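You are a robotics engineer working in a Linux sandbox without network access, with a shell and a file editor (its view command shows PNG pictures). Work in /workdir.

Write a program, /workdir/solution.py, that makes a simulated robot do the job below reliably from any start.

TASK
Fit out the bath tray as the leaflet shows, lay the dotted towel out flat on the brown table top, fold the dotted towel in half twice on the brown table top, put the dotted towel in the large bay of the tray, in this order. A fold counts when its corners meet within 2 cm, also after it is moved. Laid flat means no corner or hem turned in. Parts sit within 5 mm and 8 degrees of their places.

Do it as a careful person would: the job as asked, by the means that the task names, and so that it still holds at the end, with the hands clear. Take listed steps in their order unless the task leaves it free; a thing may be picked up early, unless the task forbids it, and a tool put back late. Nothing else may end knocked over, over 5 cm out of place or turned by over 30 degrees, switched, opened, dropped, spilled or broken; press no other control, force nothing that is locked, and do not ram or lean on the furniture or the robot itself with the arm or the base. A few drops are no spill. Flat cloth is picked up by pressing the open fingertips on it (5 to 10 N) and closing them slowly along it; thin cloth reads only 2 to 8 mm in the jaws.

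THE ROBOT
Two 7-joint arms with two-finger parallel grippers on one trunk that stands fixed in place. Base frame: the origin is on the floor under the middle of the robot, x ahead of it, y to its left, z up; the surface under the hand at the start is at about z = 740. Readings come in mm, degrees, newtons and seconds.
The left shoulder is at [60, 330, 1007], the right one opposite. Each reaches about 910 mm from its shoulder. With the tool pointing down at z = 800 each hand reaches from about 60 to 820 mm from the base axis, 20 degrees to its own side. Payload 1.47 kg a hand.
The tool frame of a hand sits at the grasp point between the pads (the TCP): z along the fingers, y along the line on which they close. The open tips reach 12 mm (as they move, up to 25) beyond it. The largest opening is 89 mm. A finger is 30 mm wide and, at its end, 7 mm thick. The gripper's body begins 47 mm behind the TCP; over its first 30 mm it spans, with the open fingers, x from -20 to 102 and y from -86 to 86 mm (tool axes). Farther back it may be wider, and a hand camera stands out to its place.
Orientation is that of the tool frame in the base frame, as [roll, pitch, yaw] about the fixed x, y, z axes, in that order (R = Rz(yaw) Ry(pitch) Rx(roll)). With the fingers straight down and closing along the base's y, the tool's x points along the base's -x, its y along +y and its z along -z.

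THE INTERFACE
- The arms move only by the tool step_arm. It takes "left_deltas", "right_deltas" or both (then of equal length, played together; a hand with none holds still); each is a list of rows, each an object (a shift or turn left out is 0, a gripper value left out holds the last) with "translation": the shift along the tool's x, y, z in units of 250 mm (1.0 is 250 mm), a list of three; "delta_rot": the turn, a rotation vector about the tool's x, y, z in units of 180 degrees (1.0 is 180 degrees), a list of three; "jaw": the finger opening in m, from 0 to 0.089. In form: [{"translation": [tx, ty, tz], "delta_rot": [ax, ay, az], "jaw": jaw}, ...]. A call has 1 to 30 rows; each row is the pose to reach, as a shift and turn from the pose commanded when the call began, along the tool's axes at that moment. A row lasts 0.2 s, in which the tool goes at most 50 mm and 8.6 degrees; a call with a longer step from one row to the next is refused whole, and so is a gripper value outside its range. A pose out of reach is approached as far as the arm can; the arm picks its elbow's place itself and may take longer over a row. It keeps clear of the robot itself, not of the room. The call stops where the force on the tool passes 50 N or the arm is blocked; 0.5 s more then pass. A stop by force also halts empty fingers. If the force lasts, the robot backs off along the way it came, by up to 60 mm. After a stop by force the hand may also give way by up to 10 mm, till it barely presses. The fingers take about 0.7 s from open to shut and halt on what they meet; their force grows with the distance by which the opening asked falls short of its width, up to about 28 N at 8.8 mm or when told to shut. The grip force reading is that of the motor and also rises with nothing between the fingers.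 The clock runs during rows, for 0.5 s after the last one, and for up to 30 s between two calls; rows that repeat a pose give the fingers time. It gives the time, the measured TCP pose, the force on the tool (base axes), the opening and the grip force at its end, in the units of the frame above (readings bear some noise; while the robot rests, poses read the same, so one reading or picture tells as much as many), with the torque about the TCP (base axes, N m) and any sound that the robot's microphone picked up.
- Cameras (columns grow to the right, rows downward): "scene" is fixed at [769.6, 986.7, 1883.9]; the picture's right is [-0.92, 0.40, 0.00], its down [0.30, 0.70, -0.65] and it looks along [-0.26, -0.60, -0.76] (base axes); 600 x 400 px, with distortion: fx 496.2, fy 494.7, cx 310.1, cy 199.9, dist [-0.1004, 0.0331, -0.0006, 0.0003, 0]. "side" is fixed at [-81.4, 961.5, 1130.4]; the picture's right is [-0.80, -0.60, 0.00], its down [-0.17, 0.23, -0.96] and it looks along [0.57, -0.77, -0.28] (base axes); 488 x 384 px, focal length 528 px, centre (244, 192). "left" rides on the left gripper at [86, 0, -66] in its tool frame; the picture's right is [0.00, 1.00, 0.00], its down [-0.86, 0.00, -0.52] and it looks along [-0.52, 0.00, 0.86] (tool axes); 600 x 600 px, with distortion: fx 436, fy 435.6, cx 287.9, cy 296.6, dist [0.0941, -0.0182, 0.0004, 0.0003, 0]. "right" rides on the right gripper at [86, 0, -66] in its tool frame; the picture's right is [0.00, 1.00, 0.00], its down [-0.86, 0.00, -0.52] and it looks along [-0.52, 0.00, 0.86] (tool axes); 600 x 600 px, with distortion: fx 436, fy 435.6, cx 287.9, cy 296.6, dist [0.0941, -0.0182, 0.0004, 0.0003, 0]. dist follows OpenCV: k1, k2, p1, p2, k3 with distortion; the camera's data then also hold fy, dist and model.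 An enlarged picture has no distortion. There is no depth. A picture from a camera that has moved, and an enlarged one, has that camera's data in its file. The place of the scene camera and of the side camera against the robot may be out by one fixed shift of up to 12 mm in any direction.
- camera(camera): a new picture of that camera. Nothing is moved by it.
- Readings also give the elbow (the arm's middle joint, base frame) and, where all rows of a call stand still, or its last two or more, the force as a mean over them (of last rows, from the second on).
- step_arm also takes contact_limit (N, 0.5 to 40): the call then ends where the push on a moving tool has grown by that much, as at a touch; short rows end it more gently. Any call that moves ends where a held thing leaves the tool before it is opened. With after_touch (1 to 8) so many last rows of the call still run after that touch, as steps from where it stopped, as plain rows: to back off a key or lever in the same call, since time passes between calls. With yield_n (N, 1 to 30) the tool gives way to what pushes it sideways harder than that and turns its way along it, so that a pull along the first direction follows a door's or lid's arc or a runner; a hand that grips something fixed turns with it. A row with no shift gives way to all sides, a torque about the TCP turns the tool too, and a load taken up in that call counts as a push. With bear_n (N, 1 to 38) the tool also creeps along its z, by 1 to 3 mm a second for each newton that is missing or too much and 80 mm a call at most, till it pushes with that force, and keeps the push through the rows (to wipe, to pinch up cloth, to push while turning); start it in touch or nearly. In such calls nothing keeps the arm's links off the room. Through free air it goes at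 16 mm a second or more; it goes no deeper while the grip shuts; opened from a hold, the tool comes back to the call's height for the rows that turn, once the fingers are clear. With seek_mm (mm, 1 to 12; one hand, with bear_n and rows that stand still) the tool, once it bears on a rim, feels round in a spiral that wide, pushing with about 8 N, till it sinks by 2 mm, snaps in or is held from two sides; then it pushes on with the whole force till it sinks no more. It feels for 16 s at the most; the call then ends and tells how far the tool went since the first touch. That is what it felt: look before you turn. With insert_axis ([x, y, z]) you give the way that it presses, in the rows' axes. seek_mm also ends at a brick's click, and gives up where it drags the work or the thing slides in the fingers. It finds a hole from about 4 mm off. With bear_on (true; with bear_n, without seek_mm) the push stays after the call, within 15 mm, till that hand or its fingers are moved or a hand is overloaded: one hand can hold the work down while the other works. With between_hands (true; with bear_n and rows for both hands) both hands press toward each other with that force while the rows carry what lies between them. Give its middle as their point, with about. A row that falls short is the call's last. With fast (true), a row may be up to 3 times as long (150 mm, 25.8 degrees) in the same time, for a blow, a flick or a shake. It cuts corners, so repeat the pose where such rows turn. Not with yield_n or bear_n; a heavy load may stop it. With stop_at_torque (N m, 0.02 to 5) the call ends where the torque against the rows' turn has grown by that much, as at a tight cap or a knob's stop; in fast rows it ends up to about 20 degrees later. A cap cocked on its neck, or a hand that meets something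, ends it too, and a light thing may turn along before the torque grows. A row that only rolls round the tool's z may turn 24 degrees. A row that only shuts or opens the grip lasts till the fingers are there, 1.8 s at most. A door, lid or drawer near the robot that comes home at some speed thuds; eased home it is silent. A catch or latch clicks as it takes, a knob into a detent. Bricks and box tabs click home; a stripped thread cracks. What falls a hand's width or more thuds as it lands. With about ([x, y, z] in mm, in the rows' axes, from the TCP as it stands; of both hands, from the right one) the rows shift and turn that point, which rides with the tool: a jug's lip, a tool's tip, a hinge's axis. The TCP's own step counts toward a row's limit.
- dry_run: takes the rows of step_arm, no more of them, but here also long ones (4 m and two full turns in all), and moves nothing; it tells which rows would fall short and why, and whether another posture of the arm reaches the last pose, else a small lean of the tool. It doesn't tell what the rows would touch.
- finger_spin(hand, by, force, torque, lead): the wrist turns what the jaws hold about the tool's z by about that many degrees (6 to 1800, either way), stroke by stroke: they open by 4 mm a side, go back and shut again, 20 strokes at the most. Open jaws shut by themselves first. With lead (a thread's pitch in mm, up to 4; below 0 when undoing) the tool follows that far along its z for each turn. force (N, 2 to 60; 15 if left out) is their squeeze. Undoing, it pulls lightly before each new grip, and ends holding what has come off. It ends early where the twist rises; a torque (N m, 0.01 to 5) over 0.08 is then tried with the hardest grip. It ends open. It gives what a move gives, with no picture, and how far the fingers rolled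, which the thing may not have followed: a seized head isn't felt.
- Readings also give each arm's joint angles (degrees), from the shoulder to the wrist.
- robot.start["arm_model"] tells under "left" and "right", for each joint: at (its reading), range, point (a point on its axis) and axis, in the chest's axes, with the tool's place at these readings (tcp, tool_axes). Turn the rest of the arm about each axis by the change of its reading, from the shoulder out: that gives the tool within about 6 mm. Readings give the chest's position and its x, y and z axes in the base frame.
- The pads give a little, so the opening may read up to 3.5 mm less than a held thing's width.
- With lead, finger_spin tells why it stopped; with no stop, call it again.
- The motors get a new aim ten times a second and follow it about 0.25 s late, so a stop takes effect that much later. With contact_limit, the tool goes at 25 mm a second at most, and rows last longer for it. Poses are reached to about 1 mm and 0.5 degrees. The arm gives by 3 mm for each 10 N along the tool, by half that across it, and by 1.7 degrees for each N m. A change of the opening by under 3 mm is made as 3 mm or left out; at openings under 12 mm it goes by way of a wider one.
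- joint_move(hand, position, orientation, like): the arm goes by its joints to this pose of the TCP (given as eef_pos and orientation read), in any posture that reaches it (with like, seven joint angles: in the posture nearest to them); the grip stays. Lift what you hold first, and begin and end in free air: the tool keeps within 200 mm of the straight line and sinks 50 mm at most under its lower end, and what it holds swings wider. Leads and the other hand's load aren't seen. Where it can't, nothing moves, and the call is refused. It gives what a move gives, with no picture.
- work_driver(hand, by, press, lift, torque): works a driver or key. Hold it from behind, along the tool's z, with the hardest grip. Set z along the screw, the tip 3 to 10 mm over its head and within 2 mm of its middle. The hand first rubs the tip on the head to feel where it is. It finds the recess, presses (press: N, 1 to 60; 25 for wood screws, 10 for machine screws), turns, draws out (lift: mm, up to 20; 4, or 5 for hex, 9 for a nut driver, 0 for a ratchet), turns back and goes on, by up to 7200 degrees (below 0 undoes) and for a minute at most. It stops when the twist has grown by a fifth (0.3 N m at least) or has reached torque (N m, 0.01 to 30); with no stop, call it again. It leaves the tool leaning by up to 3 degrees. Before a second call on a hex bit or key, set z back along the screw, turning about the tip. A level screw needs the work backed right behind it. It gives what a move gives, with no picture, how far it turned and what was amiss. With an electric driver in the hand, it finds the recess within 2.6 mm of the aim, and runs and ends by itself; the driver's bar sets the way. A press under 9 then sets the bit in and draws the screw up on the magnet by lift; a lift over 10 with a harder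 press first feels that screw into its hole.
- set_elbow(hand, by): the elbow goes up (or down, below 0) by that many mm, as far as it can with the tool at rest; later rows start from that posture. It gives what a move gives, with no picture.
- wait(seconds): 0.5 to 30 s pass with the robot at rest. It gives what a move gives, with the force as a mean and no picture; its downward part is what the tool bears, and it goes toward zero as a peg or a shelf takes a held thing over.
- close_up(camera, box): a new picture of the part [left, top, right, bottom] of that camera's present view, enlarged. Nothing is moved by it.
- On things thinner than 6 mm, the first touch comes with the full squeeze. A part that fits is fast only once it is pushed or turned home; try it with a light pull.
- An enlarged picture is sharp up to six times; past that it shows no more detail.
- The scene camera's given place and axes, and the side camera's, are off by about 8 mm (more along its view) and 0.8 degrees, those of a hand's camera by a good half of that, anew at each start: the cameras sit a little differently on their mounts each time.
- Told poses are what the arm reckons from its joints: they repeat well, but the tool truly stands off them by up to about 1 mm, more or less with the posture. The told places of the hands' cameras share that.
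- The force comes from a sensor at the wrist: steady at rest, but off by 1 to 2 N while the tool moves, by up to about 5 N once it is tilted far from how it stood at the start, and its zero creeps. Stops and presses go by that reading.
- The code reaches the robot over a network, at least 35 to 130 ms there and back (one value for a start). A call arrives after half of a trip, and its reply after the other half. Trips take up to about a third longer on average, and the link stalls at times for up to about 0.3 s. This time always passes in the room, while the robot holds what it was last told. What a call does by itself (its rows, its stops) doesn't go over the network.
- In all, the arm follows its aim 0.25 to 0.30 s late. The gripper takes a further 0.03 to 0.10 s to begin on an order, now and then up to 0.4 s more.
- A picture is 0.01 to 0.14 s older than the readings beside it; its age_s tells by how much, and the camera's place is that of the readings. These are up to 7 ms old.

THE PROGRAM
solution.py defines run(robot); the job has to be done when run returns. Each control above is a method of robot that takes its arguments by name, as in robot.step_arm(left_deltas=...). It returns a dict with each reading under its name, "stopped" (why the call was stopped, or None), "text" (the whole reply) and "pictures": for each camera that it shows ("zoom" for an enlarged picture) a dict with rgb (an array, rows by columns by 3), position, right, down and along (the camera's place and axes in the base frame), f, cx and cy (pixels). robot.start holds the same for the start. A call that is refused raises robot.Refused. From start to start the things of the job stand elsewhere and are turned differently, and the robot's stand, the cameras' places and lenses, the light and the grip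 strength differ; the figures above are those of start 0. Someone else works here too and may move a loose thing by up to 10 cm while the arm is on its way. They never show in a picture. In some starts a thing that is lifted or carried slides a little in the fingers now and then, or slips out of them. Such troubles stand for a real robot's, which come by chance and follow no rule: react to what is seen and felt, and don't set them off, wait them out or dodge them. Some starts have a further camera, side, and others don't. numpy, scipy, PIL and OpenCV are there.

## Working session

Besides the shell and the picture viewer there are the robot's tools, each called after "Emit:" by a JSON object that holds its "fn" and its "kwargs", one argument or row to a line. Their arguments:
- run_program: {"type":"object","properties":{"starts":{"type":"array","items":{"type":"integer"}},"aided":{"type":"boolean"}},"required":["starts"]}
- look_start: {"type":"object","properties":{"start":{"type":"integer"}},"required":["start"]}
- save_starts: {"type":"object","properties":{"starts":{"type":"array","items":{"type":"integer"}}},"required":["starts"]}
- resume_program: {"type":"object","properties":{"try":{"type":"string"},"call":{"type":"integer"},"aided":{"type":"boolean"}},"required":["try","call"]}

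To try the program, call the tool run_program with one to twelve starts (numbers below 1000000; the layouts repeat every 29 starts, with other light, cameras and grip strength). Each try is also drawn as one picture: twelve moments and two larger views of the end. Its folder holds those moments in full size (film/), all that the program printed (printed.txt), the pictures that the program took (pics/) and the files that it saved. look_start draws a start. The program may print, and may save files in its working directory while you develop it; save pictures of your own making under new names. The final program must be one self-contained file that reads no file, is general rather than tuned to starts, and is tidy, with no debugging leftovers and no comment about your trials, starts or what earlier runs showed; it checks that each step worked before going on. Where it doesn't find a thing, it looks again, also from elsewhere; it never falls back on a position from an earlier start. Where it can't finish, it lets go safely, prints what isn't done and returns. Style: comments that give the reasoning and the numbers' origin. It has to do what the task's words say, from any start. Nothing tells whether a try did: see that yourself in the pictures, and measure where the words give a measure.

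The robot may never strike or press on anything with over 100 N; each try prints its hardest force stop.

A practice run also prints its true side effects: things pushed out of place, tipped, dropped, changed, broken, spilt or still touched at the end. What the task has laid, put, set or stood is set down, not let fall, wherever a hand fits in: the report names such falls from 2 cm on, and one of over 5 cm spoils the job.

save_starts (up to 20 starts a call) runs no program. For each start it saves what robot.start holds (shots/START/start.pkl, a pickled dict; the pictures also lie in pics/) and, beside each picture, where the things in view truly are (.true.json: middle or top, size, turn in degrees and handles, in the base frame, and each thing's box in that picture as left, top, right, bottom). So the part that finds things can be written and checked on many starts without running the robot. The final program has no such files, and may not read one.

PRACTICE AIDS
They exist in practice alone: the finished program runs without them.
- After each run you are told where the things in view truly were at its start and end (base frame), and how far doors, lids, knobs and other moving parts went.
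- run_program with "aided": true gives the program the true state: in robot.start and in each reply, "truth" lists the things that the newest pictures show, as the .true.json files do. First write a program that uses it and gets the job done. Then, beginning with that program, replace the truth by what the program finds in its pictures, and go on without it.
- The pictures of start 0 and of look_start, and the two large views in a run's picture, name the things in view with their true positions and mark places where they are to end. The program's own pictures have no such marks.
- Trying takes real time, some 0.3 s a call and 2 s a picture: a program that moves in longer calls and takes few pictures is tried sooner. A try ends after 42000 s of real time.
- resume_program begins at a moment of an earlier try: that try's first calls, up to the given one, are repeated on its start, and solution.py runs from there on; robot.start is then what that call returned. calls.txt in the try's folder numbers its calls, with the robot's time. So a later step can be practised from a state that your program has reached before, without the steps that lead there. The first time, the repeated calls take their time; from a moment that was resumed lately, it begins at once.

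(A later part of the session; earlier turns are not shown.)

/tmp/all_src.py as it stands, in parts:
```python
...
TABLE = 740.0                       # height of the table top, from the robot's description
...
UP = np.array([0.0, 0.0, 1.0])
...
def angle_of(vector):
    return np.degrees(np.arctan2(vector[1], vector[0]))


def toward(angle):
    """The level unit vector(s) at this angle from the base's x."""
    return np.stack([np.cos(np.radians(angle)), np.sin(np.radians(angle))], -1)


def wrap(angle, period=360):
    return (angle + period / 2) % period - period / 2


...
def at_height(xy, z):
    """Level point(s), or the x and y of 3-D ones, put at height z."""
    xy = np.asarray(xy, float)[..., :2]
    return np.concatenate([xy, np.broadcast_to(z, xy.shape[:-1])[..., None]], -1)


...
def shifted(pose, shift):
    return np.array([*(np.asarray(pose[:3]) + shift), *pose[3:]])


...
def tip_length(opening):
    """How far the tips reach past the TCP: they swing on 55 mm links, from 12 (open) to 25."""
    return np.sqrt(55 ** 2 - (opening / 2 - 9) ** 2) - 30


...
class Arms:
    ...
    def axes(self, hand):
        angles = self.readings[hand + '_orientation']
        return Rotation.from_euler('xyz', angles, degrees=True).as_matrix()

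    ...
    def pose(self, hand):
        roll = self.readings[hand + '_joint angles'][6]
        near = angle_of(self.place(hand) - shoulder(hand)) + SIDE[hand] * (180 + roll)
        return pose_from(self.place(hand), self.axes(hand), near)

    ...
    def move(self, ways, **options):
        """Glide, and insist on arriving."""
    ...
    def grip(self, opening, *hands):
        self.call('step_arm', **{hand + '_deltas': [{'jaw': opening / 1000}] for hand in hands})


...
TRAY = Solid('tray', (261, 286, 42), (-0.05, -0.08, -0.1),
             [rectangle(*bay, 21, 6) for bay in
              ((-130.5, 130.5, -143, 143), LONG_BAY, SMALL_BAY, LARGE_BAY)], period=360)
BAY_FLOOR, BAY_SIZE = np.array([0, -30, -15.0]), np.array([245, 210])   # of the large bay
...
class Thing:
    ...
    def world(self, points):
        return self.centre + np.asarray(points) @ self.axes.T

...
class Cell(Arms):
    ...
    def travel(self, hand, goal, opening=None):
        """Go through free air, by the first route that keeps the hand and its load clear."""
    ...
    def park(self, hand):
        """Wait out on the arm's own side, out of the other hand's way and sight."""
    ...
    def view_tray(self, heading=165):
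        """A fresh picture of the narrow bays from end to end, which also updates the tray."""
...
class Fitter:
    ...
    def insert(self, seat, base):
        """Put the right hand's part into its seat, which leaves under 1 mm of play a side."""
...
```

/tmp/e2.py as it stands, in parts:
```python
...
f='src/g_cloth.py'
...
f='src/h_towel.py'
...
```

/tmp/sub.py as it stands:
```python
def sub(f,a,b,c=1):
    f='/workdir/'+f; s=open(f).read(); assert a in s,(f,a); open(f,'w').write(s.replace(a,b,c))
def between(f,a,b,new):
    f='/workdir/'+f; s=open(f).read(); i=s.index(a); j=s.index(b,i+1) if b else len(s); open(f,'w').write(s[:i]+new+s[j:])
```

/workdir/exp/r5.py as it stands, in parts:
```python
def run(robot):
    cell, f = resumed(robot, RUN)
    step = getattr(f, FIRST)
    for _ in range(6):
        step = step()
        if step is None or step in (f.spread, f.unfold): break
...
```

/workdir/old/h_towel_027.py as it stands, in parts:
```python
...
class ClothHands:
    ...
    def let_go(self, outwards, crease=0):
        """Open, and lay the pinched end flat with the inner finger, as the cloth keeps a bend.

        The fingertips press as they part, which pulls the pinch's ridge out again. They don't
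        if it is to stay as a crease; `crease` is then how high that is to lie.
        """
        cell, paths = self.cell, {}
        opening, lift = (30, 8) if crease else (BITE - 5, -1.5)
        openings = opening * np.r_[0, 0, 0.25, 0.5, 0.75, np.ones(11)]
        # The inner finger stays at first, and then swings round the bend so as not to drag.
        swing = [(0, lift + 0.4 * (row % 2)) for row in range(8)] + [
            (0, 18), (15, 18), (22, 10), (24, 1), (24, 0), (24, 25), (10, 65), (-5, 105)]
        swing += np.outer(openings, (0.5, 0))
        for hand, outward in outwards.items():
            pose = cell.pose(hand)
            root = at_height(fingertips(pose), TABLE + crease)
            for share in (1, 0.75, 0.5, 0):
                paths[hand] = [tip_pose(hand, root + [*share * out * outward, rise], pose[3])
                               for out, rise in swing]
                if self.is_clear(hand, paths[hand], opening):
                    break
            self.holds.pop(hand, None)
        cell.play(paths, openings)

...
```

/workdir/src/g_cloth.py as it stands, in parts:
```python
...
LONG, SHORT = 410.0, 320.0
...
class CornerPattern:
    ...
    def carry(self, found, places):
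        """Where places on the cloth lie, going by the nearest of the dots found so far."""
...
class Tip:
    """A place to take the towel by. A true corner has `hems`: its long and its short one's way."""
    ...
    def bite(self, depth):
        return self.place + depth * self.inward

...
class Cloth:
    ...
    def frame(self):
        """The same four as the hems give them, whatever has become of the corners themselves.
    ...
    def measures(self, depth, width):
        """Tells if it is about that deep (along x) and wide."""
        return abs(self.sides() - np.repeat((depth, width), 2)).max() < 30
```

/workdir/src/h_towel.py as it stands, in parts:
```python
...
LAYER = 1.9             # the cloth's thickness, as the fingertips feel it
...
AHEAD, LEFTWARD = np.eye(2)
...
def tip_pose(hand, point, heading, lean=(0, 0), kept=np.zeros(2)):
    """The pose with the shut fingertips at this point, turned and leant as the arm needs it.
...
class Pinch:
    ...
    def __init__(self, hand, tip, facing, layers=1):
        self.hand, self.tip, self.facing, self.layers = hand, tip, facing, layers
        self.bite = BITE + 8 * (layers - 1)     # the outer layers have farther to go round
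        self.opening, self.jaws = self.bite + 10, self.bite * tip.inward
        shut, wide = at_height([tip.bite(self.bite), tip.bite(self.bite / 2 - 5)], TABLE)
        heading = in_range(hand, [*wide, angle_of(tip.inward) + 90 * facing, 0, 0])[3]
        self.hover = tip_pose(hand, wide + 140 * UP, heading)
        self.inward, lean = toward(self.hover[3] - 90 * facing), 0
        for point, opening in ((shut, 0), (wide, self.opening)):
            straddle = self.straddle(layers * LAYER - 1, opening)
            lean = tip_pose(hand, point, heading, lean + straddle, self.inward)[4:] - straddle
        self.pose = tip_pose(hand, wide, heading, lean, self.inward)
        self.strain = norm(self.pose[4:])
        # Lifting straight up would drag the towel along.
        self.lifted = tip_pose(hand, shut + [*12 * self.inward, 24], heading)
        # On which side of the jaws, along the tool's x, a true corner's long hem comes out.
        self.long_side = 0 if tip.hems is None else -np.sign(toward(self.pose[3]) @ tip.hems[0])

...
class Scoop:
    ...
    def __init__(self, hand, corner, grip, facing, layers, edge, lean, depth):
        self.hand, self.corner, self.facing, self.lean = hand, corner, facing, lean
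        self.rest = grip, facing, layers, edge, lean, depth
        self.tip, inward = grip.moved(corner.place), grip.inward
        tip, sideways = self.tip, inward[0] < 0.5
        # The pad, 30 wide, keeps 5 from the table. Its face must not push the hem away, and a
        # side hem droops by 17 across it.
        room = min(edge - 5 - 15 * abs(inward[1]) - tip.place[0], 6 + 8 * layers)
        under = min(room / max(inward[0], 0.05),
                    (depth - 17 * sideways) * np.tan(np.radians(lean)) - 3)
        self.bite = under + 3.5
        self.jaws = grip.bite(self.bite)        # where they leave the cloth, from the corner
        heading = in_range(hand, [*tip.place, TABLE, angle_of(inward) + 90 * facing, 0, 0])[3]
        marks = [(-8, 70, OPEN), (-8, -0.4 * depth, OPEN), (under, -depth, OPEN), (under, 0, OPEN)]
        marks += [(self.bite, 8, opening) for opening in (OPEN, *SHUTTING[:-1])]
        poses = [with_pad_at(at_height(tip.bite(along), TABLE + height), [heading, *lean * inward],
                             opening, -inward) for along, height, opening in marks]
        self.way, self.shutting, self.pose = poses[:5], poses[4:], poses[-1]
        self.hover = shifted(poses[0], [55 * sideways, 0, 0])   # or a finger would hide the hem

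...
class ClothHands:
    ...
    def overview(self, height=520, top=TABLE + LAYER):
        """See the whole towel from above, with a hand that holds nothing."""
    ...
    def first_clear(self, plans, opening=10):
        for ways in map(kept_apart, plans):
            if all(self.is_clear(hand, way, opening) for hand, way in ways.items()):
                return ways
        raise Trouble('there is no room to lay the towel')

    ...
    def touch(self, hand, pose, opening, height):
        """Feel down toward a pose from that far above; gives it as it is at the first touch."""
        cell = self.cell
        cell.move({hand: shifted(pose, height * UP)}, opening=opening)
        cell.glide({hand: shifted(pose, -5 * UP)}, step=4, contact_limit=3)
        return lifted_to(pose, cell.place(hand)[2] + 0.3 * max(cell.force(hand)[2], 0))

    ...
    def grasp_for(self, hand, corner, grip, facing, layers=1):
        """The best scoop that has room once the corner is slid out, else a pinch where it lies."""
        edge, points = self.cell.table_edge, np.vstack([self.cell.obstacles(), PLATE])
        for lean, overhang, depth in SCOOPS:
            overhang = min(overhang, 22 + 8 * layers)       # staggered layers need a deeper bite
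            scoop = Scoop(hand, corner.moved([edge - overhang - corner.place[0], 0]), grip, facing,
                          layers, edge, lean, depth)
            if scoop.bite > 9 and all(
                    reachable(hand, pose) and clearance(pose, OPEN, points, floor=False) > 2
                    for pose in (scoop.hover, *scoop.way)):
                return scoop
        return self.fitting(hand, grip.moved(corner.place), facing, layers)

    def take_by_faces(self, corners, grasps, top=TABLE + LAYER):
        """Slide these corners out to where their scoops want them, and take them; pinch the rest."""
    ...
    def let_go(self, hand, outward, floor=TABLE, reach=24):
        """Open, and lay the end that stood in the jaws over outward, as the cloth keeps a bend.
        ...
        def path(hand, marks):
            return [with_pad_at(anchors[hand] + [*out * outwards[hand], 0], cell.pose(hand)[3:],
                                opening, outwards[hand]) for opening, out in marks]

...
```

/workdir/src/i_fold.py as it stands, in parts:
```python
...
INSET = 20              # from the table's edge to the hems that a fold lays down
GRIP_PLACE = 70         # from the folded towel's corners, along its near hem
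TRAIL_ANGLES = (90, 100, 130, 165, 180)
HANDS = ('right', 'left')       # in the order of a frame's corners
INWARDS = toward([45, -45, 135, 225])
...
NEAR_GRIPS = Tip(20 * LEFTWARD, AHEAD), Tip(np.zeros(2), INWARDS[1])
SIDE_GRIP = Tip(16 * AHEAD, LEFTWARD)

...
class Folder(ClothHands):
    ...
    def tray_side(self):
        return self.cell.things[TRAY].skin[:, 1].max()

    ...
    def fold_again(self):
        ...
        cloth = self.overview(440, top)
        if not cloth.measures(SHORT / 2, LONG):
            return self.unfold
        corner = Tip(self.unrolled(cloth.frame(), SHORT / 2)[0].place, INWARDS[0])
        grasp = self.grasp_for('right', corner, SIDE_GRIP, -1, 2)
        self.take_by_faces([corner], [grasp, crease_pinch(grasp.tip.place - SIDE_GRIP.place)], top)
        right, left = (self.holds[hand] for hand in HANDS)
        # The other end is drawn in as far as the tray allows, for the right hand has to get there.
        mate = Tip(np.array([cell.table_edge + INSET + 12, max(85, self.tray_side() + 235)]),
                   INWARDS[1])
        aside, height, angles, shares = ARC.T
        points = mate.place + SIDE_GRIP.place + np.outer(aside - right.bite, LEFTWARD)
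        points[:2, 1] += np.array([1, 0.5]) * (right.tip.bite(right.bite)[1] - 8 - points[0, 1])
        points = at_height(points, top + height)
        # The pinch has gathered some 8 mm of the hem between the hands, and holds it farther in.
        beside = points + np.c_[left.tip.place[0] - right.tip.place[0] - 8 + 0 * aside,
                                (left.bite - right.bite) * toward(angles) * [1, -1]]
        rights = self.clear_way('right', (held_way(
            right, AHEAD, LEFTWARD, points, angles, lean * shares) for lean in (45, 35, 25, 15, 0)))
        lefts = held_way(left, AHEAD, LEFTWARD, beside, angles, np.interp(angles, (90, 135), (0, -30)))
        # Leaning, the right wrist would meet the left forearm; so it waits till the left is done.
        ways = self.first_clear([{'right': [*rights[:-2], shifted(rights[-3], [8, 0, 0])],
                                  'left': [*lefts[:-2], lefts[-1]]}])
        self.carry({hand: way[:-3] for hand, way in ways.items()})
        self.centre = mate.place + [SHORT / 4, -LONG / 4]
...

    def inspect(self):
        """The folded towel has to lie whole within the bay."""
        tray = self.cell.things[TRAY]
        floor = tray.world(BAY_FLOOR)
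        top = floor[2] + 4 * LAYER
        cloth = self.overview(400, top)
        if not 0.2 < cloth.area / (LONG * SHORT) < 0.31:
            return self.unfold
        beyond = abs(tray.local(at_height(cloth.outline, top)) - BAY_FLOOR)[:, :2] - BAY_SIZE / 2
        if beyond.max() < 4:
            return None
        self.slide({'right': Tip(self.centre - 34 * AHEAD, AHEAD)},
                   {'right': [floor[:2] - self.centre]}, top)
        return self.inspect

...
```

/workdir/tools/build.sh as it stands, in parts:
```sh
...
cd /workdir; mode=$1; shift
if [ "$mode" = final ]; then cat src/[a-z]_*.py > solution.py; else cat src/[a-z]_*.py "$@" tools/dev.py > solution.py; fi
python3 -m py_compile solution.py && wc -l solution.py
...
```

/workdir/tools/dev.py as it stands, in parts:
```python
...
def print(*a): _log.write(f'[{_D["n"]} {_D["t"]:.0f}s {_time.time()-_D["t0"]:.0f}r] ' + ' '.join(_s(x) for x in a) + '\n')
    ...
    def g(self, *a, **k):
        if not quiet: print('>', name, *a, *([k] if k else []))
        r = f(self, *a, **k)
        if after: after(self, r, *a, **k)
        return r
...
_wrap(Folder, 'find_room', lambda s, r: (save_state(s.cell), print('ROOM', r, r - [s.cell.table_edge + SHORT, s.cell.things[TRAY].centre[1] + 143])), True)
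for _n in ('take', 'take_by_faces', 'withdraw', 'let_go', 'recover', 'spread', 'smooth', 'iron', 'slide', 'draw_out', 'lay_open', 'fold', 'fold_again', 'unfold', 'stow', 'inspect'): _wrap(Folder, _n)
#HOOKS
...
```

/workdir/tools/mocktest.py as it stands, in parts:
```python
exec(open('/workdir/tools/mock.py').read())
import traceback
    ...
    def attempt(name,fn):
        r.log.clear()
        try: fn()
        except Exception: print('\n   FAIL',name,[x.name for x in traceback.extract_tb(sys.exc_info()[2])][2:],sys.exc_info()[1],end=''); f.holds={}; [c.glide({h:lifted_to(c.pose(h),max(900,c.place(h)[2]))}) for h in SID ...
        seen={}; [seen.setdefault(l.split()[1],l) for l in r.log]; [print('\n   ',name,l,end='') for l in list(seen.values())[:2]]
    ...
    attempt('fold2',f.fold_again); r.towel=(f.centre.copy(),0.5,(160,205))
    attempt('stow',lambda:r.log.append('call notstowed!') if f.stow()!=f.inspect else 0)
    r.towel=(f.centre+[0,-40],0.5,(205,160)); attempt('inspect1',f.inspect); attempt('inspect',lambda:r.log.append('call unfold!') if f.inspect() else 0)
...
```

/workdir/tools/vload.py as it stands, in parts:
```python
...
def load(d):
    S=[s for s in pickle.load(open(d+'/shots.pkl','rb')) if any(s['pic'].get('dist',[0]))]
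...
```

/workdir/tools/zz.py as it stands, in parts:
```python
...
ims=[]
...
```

View /tmp/v/a.png

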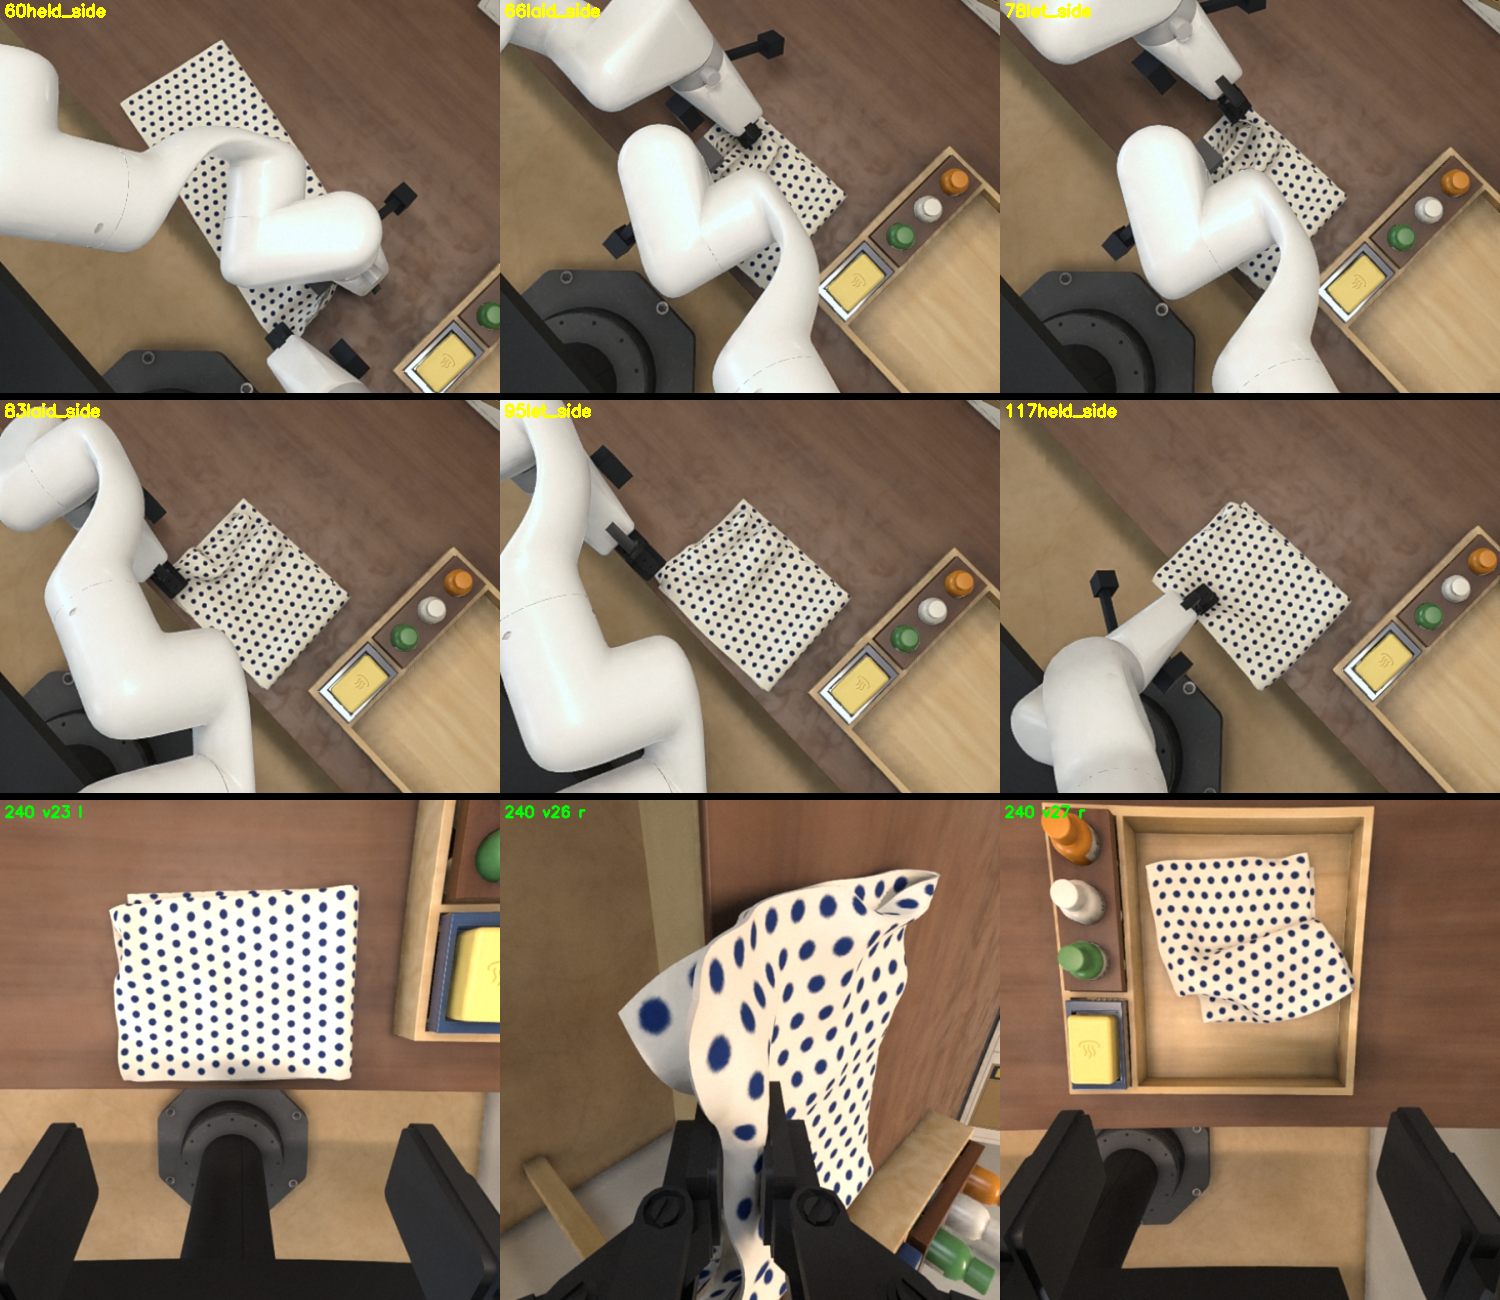

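```bash
cd /workdir && for d in runs/038_start*; do if grep -q "> inspect" $d/log.txt; then echo $d; grep -B400 -m1 -A8 "> inspect" $d/log.txt | grep TOP | tail -2 | cut -c1-140; fi; done; grep -n "def stow" -A32 old/src_038/i_fold.py
```

```text
runs/038_start232
[415 856s 2697r] TOP view79 area 0.269 [[261,-37,731],[447,104,744],[268,-13,721],[289,-29,744]] open 0.27 top 769.0  frame [[270,-35],[264,
[436 900s 2895r] TOP view86 area 0.283 [[374,-191,757],[490,-415,781],[410,-176,752],[388,-202,749]] open 0.27 top 789.0  frame [[361,-395],
runs/038_start236
[394 814s 2608r] TOP view79 area 0.263 [[374,-95,717],[386,-102,741],[457,-22,745],[368,-116,716]] open 0.27 top 765.0  frame [[363,-136],[3
[412 852s 2797r] TOP view86 area 0.252 [[512,-346,747],[511,-361,753],[583,-447,756],[496,-332,747]] open 0.26 top 792.0  frame [[447,-472],
runs/038_start237
[389 860s 2813r] TOP view82 area 0.237 [[326,-52,759],[314,-69,737],[308,-63,725],[350,-97,746]] open 0.24 top 772.0  frame [[320,-95],[315,
[408 901s 3025r] TOP view89 area 0.232 [[454,-354,768],[447,-342,753],[457,-327,751],[427,-362,753]] open 0.24 top 777.0  frame [[423,-497],
runs/038_start245
[441 879s 2759r] TOP view89 area 0.265 [[362,-192,730],[370,-205,728],[352,-218,739],[364,-218,729]] open 0.27 top 755.0  frame [[358,-228],
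[459 916s 2983r] TOP view96 area 0.200 [[505,-394,751],[501,-395,747],[482,-391,765],[482,-397,749]] open 0.21 top 774.0  frame [[469,-551],
407:    def stow(self):
408-        """Slide the hems out over the table's edge, take them by their faces, and lay it in the bay.
409-
410-        A pinch from above would shift the four layers against each other, or miss the lowest.
411-        The towel is trailed in over the tray's right wall, so that its end is not tucked under.
412-        """
413-        cell, top = self.cell, TABLE + 4 * LAYER
414-        cloth = self.overview(340, top)
415-        if not cloth.measures(SHORT / 2, LONG / 2):
416-            return self.unfold
417-        hem, edge, tray = cloth.middle(0, 1), cell.table_edge, cell.things[TRAY]
418-        y = cloth.frame()[0].place[1] + GRIP_PLACE
419-        lean, wanted, depth = next((scoop for scoop in SCOOPS if min(
420-            clearance(pose, OPEN, PLATE, floor=False) for pose in scoop_way(edge, y, *scoop)) > 0),
421-            SCOOPS[-1])
422-        overhang = edge - cloth.outline[abs(cloth.outline[:, 1] - y) < 20, 0].min()
423-        if abs(overhang - wanted) > 5:
424-            shift = (overhang - wanted) * AHEAD
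425-            self.slide({'right': hem.moved(45 * hem.inward)}, {'right': [shift]}, top)
426-            self.centre = self.centre + shift
427-            return self.stow
428-        cell.view_tray()
429-        tray = cell.things[TRAY]
430-        floor = tray.world(BAY_FLOOR)
431-        way = [tip_pose('right', np.array([edge + ahead, y, TABLE + height]), -90, (share * lean, 0))
432-               for ahead, height, share in ((30, 60, 0.5), (60, 140, 0), (80, 290, 0))]
433-        marks = ((-135, 285), (-135, 153), (-75, 125), (-10, 75), (25, 38), (40, 22))
434-        heading = wrap(tray.yaw) - 180 - angle_of(hem.inward)
435-        way += [tip_pose('right', floor + tray.axes @ [GRIP_PLACE - LONG / 4, aside, height], heading)
436-                for aside, height in marks]
437-        self.first_clear([{'right': way[1:]}])
438-        self.scoop(scoop_way(edge, y, lean, overhang, depth))
439-        self.carry({'right': way})
```

```bash
cd /workdir
cat > /tmp/e10.py <<'EOF'
import sys; sys.path.insert(0,'/workdir/tools')
from sub import *
H,I,G='src/h_towel.py','src/i_fold.py','src/g_cloth.py'
sub(H,"""        self.jaws = grip.bite(self.bite)        # where they leave the cloth, from the corner
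""","""        # Where the jaws leave the cloth, from the corner; shutting on a hem draws it in a little.
        self.jaws = grip.bite(self.bite + 4 * layers * (abs(inward).max() > 0.9))
""")
sub(H,"overhang = min(overhang, 22 + 8 * layers) ","overhang = min(overhang, 27 + 3 * layers) ")
sub(H,"""        self.opening, self.jaws = self.bite + 10, self.bite * tip.inward
""","""        self.opening, self.jaws = self.bite + 10, self.bite * tip.inward
""")
sub(I,"SIDE_GRIP = Tip(16 * AHEAD, LEFTWARD)","SIDE_GRIP = Tip(9 * AHEAD, LEFTWARD)")
sub(I,"GRIP_PLACE = 70         # from the folded towel's corners, along its near hem\n","")
sub(I,"""        points = mate.place + SIDE_GRIP.place + np.outer(aside - right.bite, LEFTWARD)
""","""        points = mate.place + SIDE_GRIP.place + np.outer(aside - right.jaws[1], LEFTWARD)
""")
sub(I,"(left.bite - right.bite) * toward(angles) * [1, -1]]","(left.jaws - right.jaws)[1] * toward(angles) * [1, -1]]")
sub(I,"cell.table_edge + INSET + 12, max","cell.table_edge + INSET + 20, max")
between(I,"    def stow(self):","    def inspect(self):",'''    def swivel(self, middle, goal, angle, top):
        """Press the open fingertips on the folded towel and turn it from this angle to along x."""
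        cell = self.cell
        cell.park('left')
        start, end = (np.array([*place, top + tip_length(70), heading, 0, 0])
                      for place, heading in ((middle, angle - 90), (goal, -90)))
        cell.travel('right', shifted(start, 70 * UP), 70)
        press = (self.touch('right', start, 70, 25) - start)[:3] - 2.5 * UP
        start, end = shifted(start, press), shifted(end, press)
        moved = shifted(start, (end - start)[:3])
        self.first_clear([{'right': [start, moved, end]}], 70)
        cell.move({'right': [start, start, moved, end, end, shifted(end, 20 * UP)]}, step=9)
        cell.move({'right': shifted(end, 100 * UP)})
        self.centre = goal

    def stow(self):
        """Turn the second fold's crease to the table's edge, take it there, and lay it in the bay.

        Held by the middle of that stiff edge the towel hangs flat, and as it is trailed in over
        the tray's near wall, its corners come last and cannot be tucked under.
        """
        cell, top = self.cell, TABLE + 4 * LAYER
        cloth = self.overview(340, top)
        crosswise = cloth.measures(SHORT / 2, LONG / 2)
        if not crosswise and not cloth.measures(LONG / 2, SHORT / 2):
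            return self.unfold
        places = np.array([corner.place for corner in cloth.frame()])
        angle = angle_of(((-1, 1, -1, 1) if crosswise else (-1, -1, 1, 1)) @ places)
        if abs(angle) > 10:
            goal = np.maximum(places.mean(0), (cell.table_edge + 125, self.tray_side() + 155))
            self.swivel(places.mean(0), goal, angle, top)
            return self.stow
        corner, crease = Tip(places[1], INWARDS[1]), Tip((places[0] - places[1]) / 2, toward(angle))
        cell.view_tray()
        grasp, tray = self.grasp_for('right', corner, crease, -1, 4), cell.things[TRAY]
        floor = tray.world(BAY_FLOOR)
        way = [tip_pose('right', at_height(grasp.tip.bite(ahead), TABLE + height), grasp.pose[3],
                        share * grasp.lean * crease.inward)
               for ahead, height, share in ((65, 60, 0.5), (110, 150, 0), (150, 305, 0))]
        # From the bay's middle: down outside of the wall, then on a circle round its rim.
        marks = ((-152, 300), (-152, 185), (-85, 165), (-10, 110), (45, 55), (78, 26))
        way += [tip_pose('right', floor + tray.axes @ [ahead, -6, height], wrap(tray.yaw) - 90)
                for ahead, height in marks]
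        self.first_clear([{'right': way[1:]}])
        self.take_by_faces([corner], [grasp], top)
        self.carry({'right': way})
        self.centre, self.retry, self.touch_ups = floor[:2], self.inspect, []
        self.let_go('right', tray.axes[:2, 0], floor[2] + 19, 0)
        return self.inspect

''')
sub('tools/dev.py',"'stow', 'inspect')","'stow', 'swivel', 'inspect')")
sub('tools/mocktest.py',"""    attempt('stow',lambda""","""    _v=f.swivel
    def swv(m,g,a,t): _v(m,g,a,t); r.towel=(g.copy(),0.5,(205,160))
    f.swivel=swv; attempt('swivel',f.stow)
    attempt('stow',lambda""")
sub('exp/r5.py',"range(6)","range(8)")
EOF
python3 /tmp/e10.py; sh tools/build.sh dev && python3 tools/mocktest.py | cut -c1-200; sh tools/build.sh dev exp/r.py exp/g1.py exp/r5.py
```

```text
2801 solution.py
## 0 (295.0, -107.0) [630.  33.] [ 15. 140.] cpu 0.5 [45, 45]w [44, 44] [45, 0]w [29] w [44] [45] sim 234 cpu 9
## 1 (345.0, -157.0) [683.   3.] [ 18. 160.] cpu 0.3 [45, 45]w [44, 44] [45, 0]w [29] w [44] [45] sim 234 cpu 8
## 2 (195.0, -107.0) [542.  73.] [ 27. 180.] cpu 0.5 [0, 45]w [44, 44] 
    fold1 call 8 left [218. 452. 762. 225.  -0.   0.] spare 526 roll 7
    fold1 call 9 left [209. 452. 815. 225.  -0.   0.] spare 520 roll 6[35, 0]w [29] w [44] 
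    fold2 call 48 right [243. 158. 870.   0.  -0. -45.] gap 0[0] sim 225 cpu 9
## 3 (345.0, -207.0) [668.  13.] [  3. 220.] cpu 0.3 [45, 45]w [44, 44] [45, 0]w [29] w [44] [45] sim 237 cpu 8
## 4 (395.0, -257.0) [721. -57.] [  6. 200.] cpu 0.3 [45, 45]w [44, 44] [45, 0]w [29] w [44] [45] sim 238 cpu 8
## 7 (395.0, -257.0) [733. -57.] [ 18. 200.] cpu 0.3 [45, 45]w [44, 44] [45, 0]w [29] w [44] [45] sim 239 cpu 8
## 9 (395.0, -157.0) [718. -57.] [  3. 100.] cpu 0.3 [45, 45]w [44, 44] [45, 0]w [29] w [44] [45] sim 233 cpu 8
## 10 (245.0, -257.0) [571.  63.] [  6. 320.] cpu 0.4 [35, 45]w [44, 44] [45, 0]w [29] w [44] [35] sim 241 cpu 8
## 14 (295.0, -207.0) [642.  33.] [ 27. 240.] cpu 0.3 [45, 45]w [44, 44] [45, 0]w [29] w [44] [45] sim 238 cpu 8
## 16 (245.0, -157.0) [565.  63.] [  0. 220.] cpu 0.4 [35, 45]w [44, 44] [45, 0]w [29] w [44] [35] sim 238 cpu 8
## 17 (395.0, -207.0) [736. -67.] [ 21. 140.] cpu 0.3 [45, 45]w [44, 44] [45, 0]w [29] w [44] [45] sim 234 cpu 8
## 20 (345.0, -207.0) [692.  13.] [ 27. 220.] cpu 0.3 [45, 45]w [44, 44] [45, 0]w [29] w [44] [45] sim 237 cpu 8
## 21 (395.0, -307.0) [742. -67.] [ 27. 240.] cpu 0.3 [45, 45]w [44, 44] [45, 0]w [29] w [44] [45] sim 240 cpu 8
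## 22 (395.0, -307.0) [718. -67.] [  3. 240.] cpu 0.3 [45, 45]w [44, 44] [45, 0]w [29] w [44] [45] sim 240 cpu 9
## 23 (395.0, -257.0) [742. -57.] [ 27. 200.] cpu 0.4 [45, 45]w [44, 44] [45, 0]w [29] w [44] [45] sim 239 cpu 9
## 24 (395.0, -157.0) [742. -57.] [ 27. 100.] cpu 0.3 [45, 45]w [44, 44] [45, 0]w [29] w [44] [45] sim 233 cpu 9
## 26 (295.0, -207.0) [621.  33.] [  6. 240.] cpu 0.3 [45, 45]w [44, 44] [45, 0]w [29] w [44] [45] sim 238 cpu 9
2921 solution.py
```

Emit:
{"fn": "resume_program", "kwargs": {
  "try": "038_start240",
  "call": 310,
  "aided": true
}}

```text
start 240: the program ran to its end; ended at 880 s after 135 calls; force stops 0; side effects: none; picture: runs/044_start240/film.png
truly, at the start (base frame, mm): bottle stand middle [499.0, 284.0, 765.0], turned 146.0 degrees; small shampoo bottle middle [674.0, 412.0, 785.0], turned 40.0 degrees; small conditioner bottle middle [461.0, 438.0, 785.0], turned 30.0 degrees; small body wash bottle middle [487.0, 169.0, 785.0], turned 22.0 degrees; blue soap dish middle [714.0, 187.0, 765.0], turned 42.0 degrees; yuzu soap middle [810.0, 355.0, 753.0], turned 67.0 degrees; dotted towel middle [611.0, 74.0, 760.0], its own corners [[627.0, 72.0, 741.0], [716.0, 4.0, 750.0], [524.0, 58.0, 756.0], [457.0, 75.0, 741.0]], 23% lying open; brown table top top [740.0, 0.0, 740.0], turned -90.0 degrees; large bay of the tray top [575.0, -330.0, 746.0], turned -90.0 degrees; cypress bath tray middle [575.0, -300.0, 761.0], turned -90.0 degrees
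truly, at the end (base frame, mm): bottle stand middle [622.0, -195.0, 771.0], turned -90.0 degrees; small shampoo bottle middle [670.0, -194.0, 791.0], turned 23.0 degrees; small conditioner bottle middle [622.0, -194.0, 791.0], turned 15.0 degrees; small body wash bottle middle [574.0, -194.0, 791.0], turned -11.0 degrees; blue soap dish middle [495.0, -193.0, 771.0], turned -91.0 degrees; yuzu soap middle [494.0, -194.0, 801.0], turned 88.0 degrees; dotted towel middle [606.0, -330.0, 751.0], its own corners [[520.0, -244.0, 747.0], [512.0, -250.0, 751.0], [508.0, -252.0, 752.0], [500.0, -264.0, 762.0]], 25% lying open; brown table top top [740.0, 0.0, 740.0], turned -90.0 degrees; large bay of the tray top [573.0, -332.0, 746.0], turned -91.0 degrees; cypress bath tray middle [573.0, -302.0, 761.0], turned -91.0 degrees
```

```bash
cd /workdir && grep -E "PEEK|stray|side |TOP|Trying" runs/044_start240*/log.txt | cut -c1-230 | head -70; python3 tools/zz.py 3 500 044 '_(6|7|8|9|1..).*(laid|let|held)' && cp /tmp/v/a.png /tmp/v/b.png
```

```text
[2 672s 3r] TOP view0 area 1.023 [[727,-100,747],[414,-101,755],[401,301,741],[720,310,750]] open 0.99 top 755.0  frame [[409,-105],[398,303],[729,-101],[722,315]] sides [319,324,408,416] blunt [1,2,1,2] tips [<C- 410,-107 a49 s1.
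[12 689s 60r]   side [365.3,-76.1] [0.0,-0.2] [[685,-76,747],[363,-67,741],[370,334,728],[687,330,750]]
[14 691s 62r]   side [365.3,335.4] [0.0,3.3] [[685,-76,747],[363,-67,741],[370,334,728],[687,330,750]]
[17 698s 90r] PEEK held [[682,-78,748],[366,-66,764],[370,325,761],[687,330,750]] {right:[383,-56,743],left:[382,319,742]}
[22 707s 165r]   stray [3.2,5.0] mate [418.5,-50.9] [[420,-49,741],[528,-47,864],[528,343,871],[426,359,741]]
[23 707s 167r]   stray [5.6,10.4] mate [420.9,362.5] [[420,-49,741],[528,-46,864],[528,343,871],[426,359,741]]
[25 710s 194r] PEEK laid [[420,-50,741],[425,-40,772],[426,354,771],[424,359,741]] {right:[441,-30,750],left:[439,347,751]}
[29 712s 210r] PEEK opened [[420,-49,741],[432,-42,774],[433,347,772],[424,360,741]] {}
[33 714s 219r] PEEK out [[420,-50,741],[420,-45,751],[423,361,746],[423,360,741]] {}
[37 716s 222r] PEEK let [[420,-50,741],[420,-45,751],[423,361,746],[423,360,741]] {}
[43 724s 231r] TOP view10 area 0.514 [[420,-50,741],[420,-45,751],[423,361,746],[423,360,741]] open 0.52 top 751.0  frame [[418,-50],[423,360],[577,-55],[582,361]] sides [159,159,410,417] blunt [1,0,2,1] tips [<C- 418,-50 a44 s1.0
[50 743s 271r]   side [362.3,-44.7] [0.0,4.8] [[377,-40,713],[359,-38,728],[433,363,745],[432,364,741]]
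[55 755s 331r]   side [500.3,-70.9] [0.0,-21.4] [[367,-40,767],[366,-40,768],[431,361,745],[431,362,741]]
[60 763s 402r] PEEK held [[367,-40,767],[366,-40,768],[433,353,745],[433,353,741]] {right:[371,-20,743],left:[499,-14,761]}
[64 767s 440r]   stray [-10.0,-21.4] mate [425.3,63.6] [[441,-87,920],[439,-86,921],[425,60,745],[425,61,741]]
[66 770s 462r] PEEK laid [[437,7,820],[436,8,820],[425,60,745],[425,61,741]] {right:[441,8,792],left:[555,18,753]}
[70 772s 481r] PEEK opened [[437,7,820],[436,8,820],[425,60,745],[425,61,741]] {right:[441,8,792]}
[74 774s 497r] PEEK out [[437,7,820],[436,8,820],[425,60,745],[425,61,741]] {right:[441,8,792]}
[78 776s 512r] PEEK let [[437,7,820],[436,8,820],[425,60,745],[425,61,741]] {right:[441,8,792]}
[83 781s 554r] PEEK laid [[430,50,779],[429,50,777],[425,60,745],[425,61,741]] {right:[435,31,754]}
[87 784s 570r] PEEK opened [[423,42,782],[423,46,775],[425,60,745],[425,61,741]] {}
[91 785s 579r] PEEK out [[421,53,753],[420,58,743],[425,61,743],[425,61,741]] {}
[95 787s 583r] PEEK let [[421,53,753],[420,58,743],[425,61,743],[425,61,741]] {}
[104 804s 618r] TOP view23 area 0.260 [[422,54,753],[421,58,743],[427,61,743],[426,61,741]] open 0.27 top 754.0  frame [[433,-142],[420,59],[591,-138],[586,66]] sides [158,166,202,204] blunt [1,2,0,1] tips [<C+ 420,58 a-42 s1.00 f
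[113 830s 670r] TOP view24 area 0.260 [[615,81,754],[620,82,743],[623,76,743],[623,77,741]] open 0.27 top 754.0  frame [[420,-84],[418,74],[623,-83],[620,83]] sides [203,202,158,165] blunt [0,1,0,2] tips [<C+ 619,83 a-133 s1.00 f1
[123 855s 718r]   side [357.3,71.4] [0.0,-2.2] [[552,81,753],[557,81,743],[560,75,743],[561,76,741]]
[126 863s 760r] PEEK held [[543,81,753],[549,82,743],[552,76,743],[553,76,741]] {right:[394,-6,744]}
[135 880s 900r] TOP view28 area 0.248 [[520,-244,747],[512,-250,751],[508,-252,752],[500,-264,762]] open 0.25 top 778.0  frame [[505,-413],[496,-252],[696,-415],[697,-255]] sides [191,201,162,160] blunt [2,11,4,2] tips [<pt 700,-4
```

```bash
cd /workdir && python3 - <<'EOF'
import pickle,cv2,numpy as np,glob
v=pickle.load(open('runs/044_start240/views/28.pkl','rb')); a=cv2.imdecode(v['pic']['rgb'],1)[...,::-1]
a=cv2.resize(a[0:380,130:470],None,fx=2.2,fy=2.2,interpolation=cv2.INTER_CUBIC)
fs=sorted(glob.glob('runs/044_start240/film/*')); print(fs)
b=cv2.imread(glob.glob('runs/044_start240/z_126*')[0]); b=cv2.resize(b,(a.shape[0]*b.shape[1]//b.shape[0],a.shape[0]))
cv2.imwrite('/tmp/v/a.png',np.hstack([a,b]))
EOF
tail -22 runs/044_start240/log.txt | cut -c1-200
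```

```text
['runs/044_start240/film/00_671s.png', 'runs/044_start240/film/01_707s.png', 'runs/044_start240/film/02_707s.png', 'runs/044_start240/film/03_747s.png', 'runs/044_start240/film/04_747s.png', 'runs/044_start240/film/05_787s.png', 'runs/044_start240/film/06_787s.png', 'runs/044_start240/film/07_830s.png', 'runs/044_start240/film/08_830s.png', 'runs/044_start240/film/09_875s.png', 'runs/044_start240/film/10_875s.png', 'runs/044_start240/film/11_880s.png']
[121 848s 712r]   . step_ r2 [409.7,-4.0,857.7,-268.5,0.2,0.0] F[0.6,-0.3,0.3] w0.0 g20 q[49,10,-6,124,1,46,131]
[122 855s 717r]   . step_ r30 [373.1,-4.6,850.4,-88.3,44.9,1.4] F[1.0,-0.2,1.9] w88.9 g0 q[52,1,4,145,-84,35,38]
[123 855s 718r]   look right view26
[123 855s 718r]   side [357.3,71.4] [0.0,-2.2] [[552,81,753],[557,81,743],[560,75,743],[561,76,741]]
[124 859s 729r]   . step_ r16 [416.3,-7.1,787.5,-88.6,44.8,1.1] F[1.2,0.1,1.3] w88.9 g0 q[51,16,-1,138,-100,32,51]
[125 863s 759r]   . step_ r16 [376.6,-6.9,766.1,-88.6,45.0,1.2] F[1.0,0.2,2.8] w7.7 g24 q[54,17,2,141,-101,36,58]
[125 863s 759r] > take
[126 863s 760r]   look right view27
[126 863s 760r] PEEK held [[543,81,753],[549,82,743],[552,76,743],[553,76,741]] {right:[394,-6,744]}
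[128 863s 762r]   . close
[129 870s 833r]   . step_ r30 [445.3,-335.2,948.3,-90.1,-0.2,-0.3] F[0.5,0.1,0.0] w7.7 g24 q[13,-15,-13,136,-4,60,-87]
[130 872s 867r]   . step_ r11 [653.8,-335.4,797.4,-89.7,0.1,0.0] F[0.7,0.4,0.6] w7.7 g24 q[9,36,-11,97,8,48,-96]
[130 872s 867r] > let_go right [1.0,0.0] 765.0 0
[131 874s 885r]   . step_ r3 [644.8,-335.1,797.3,-89.7,20.1,0.1] F[0.6,0.3,0.9] w7.3 g23 q[8,26,-8,120,12,14,-100]
[132 875s 895r]   . step_ r4 [660.3,-335.6,798.2,-89.7,20.0,0.1] F[0.7,0.2,1.0] w30.4 g0 q[8,28,-8,117,12,15,-100]
[133 877s 896r]   . step_ r3 [626.5,-334.9,892.2,-89.7,20.1,0.1] F[0.7,0.4,0.9] w30.4 g0 q[11,12,-12,122,6,26,-95]
[133 877s 896r] > inspect
[134 880s 898r]   . step_ r12 [500.0,-329.4,1042.1,-180.2,20.8,-0.3] F[0.4,-0.1,1.4] w88.9 g0 q[10,-23,-9,134,-6,48,5]
[135 880s 900r]   look right view28
[135 880s 900r]   tops [<C- 498,-263 a-42 s1.00 f0.3>,<C- 689,-276 a-167 s0.85 f0.0>,<C+ 676,-254 a-131 s0.80 f0.0>]
[135 880s 900r] TOP view28 area 0.248 [[520,-244,747],[512,-250,751],[508,-252,752],[500,-264,762]] open 0.25 top 778.0  frame [[505,-413],[496,-252],[696,-415],[697,-255]] sides [191,201,162,160] blu
[135 880s 900r] END
```

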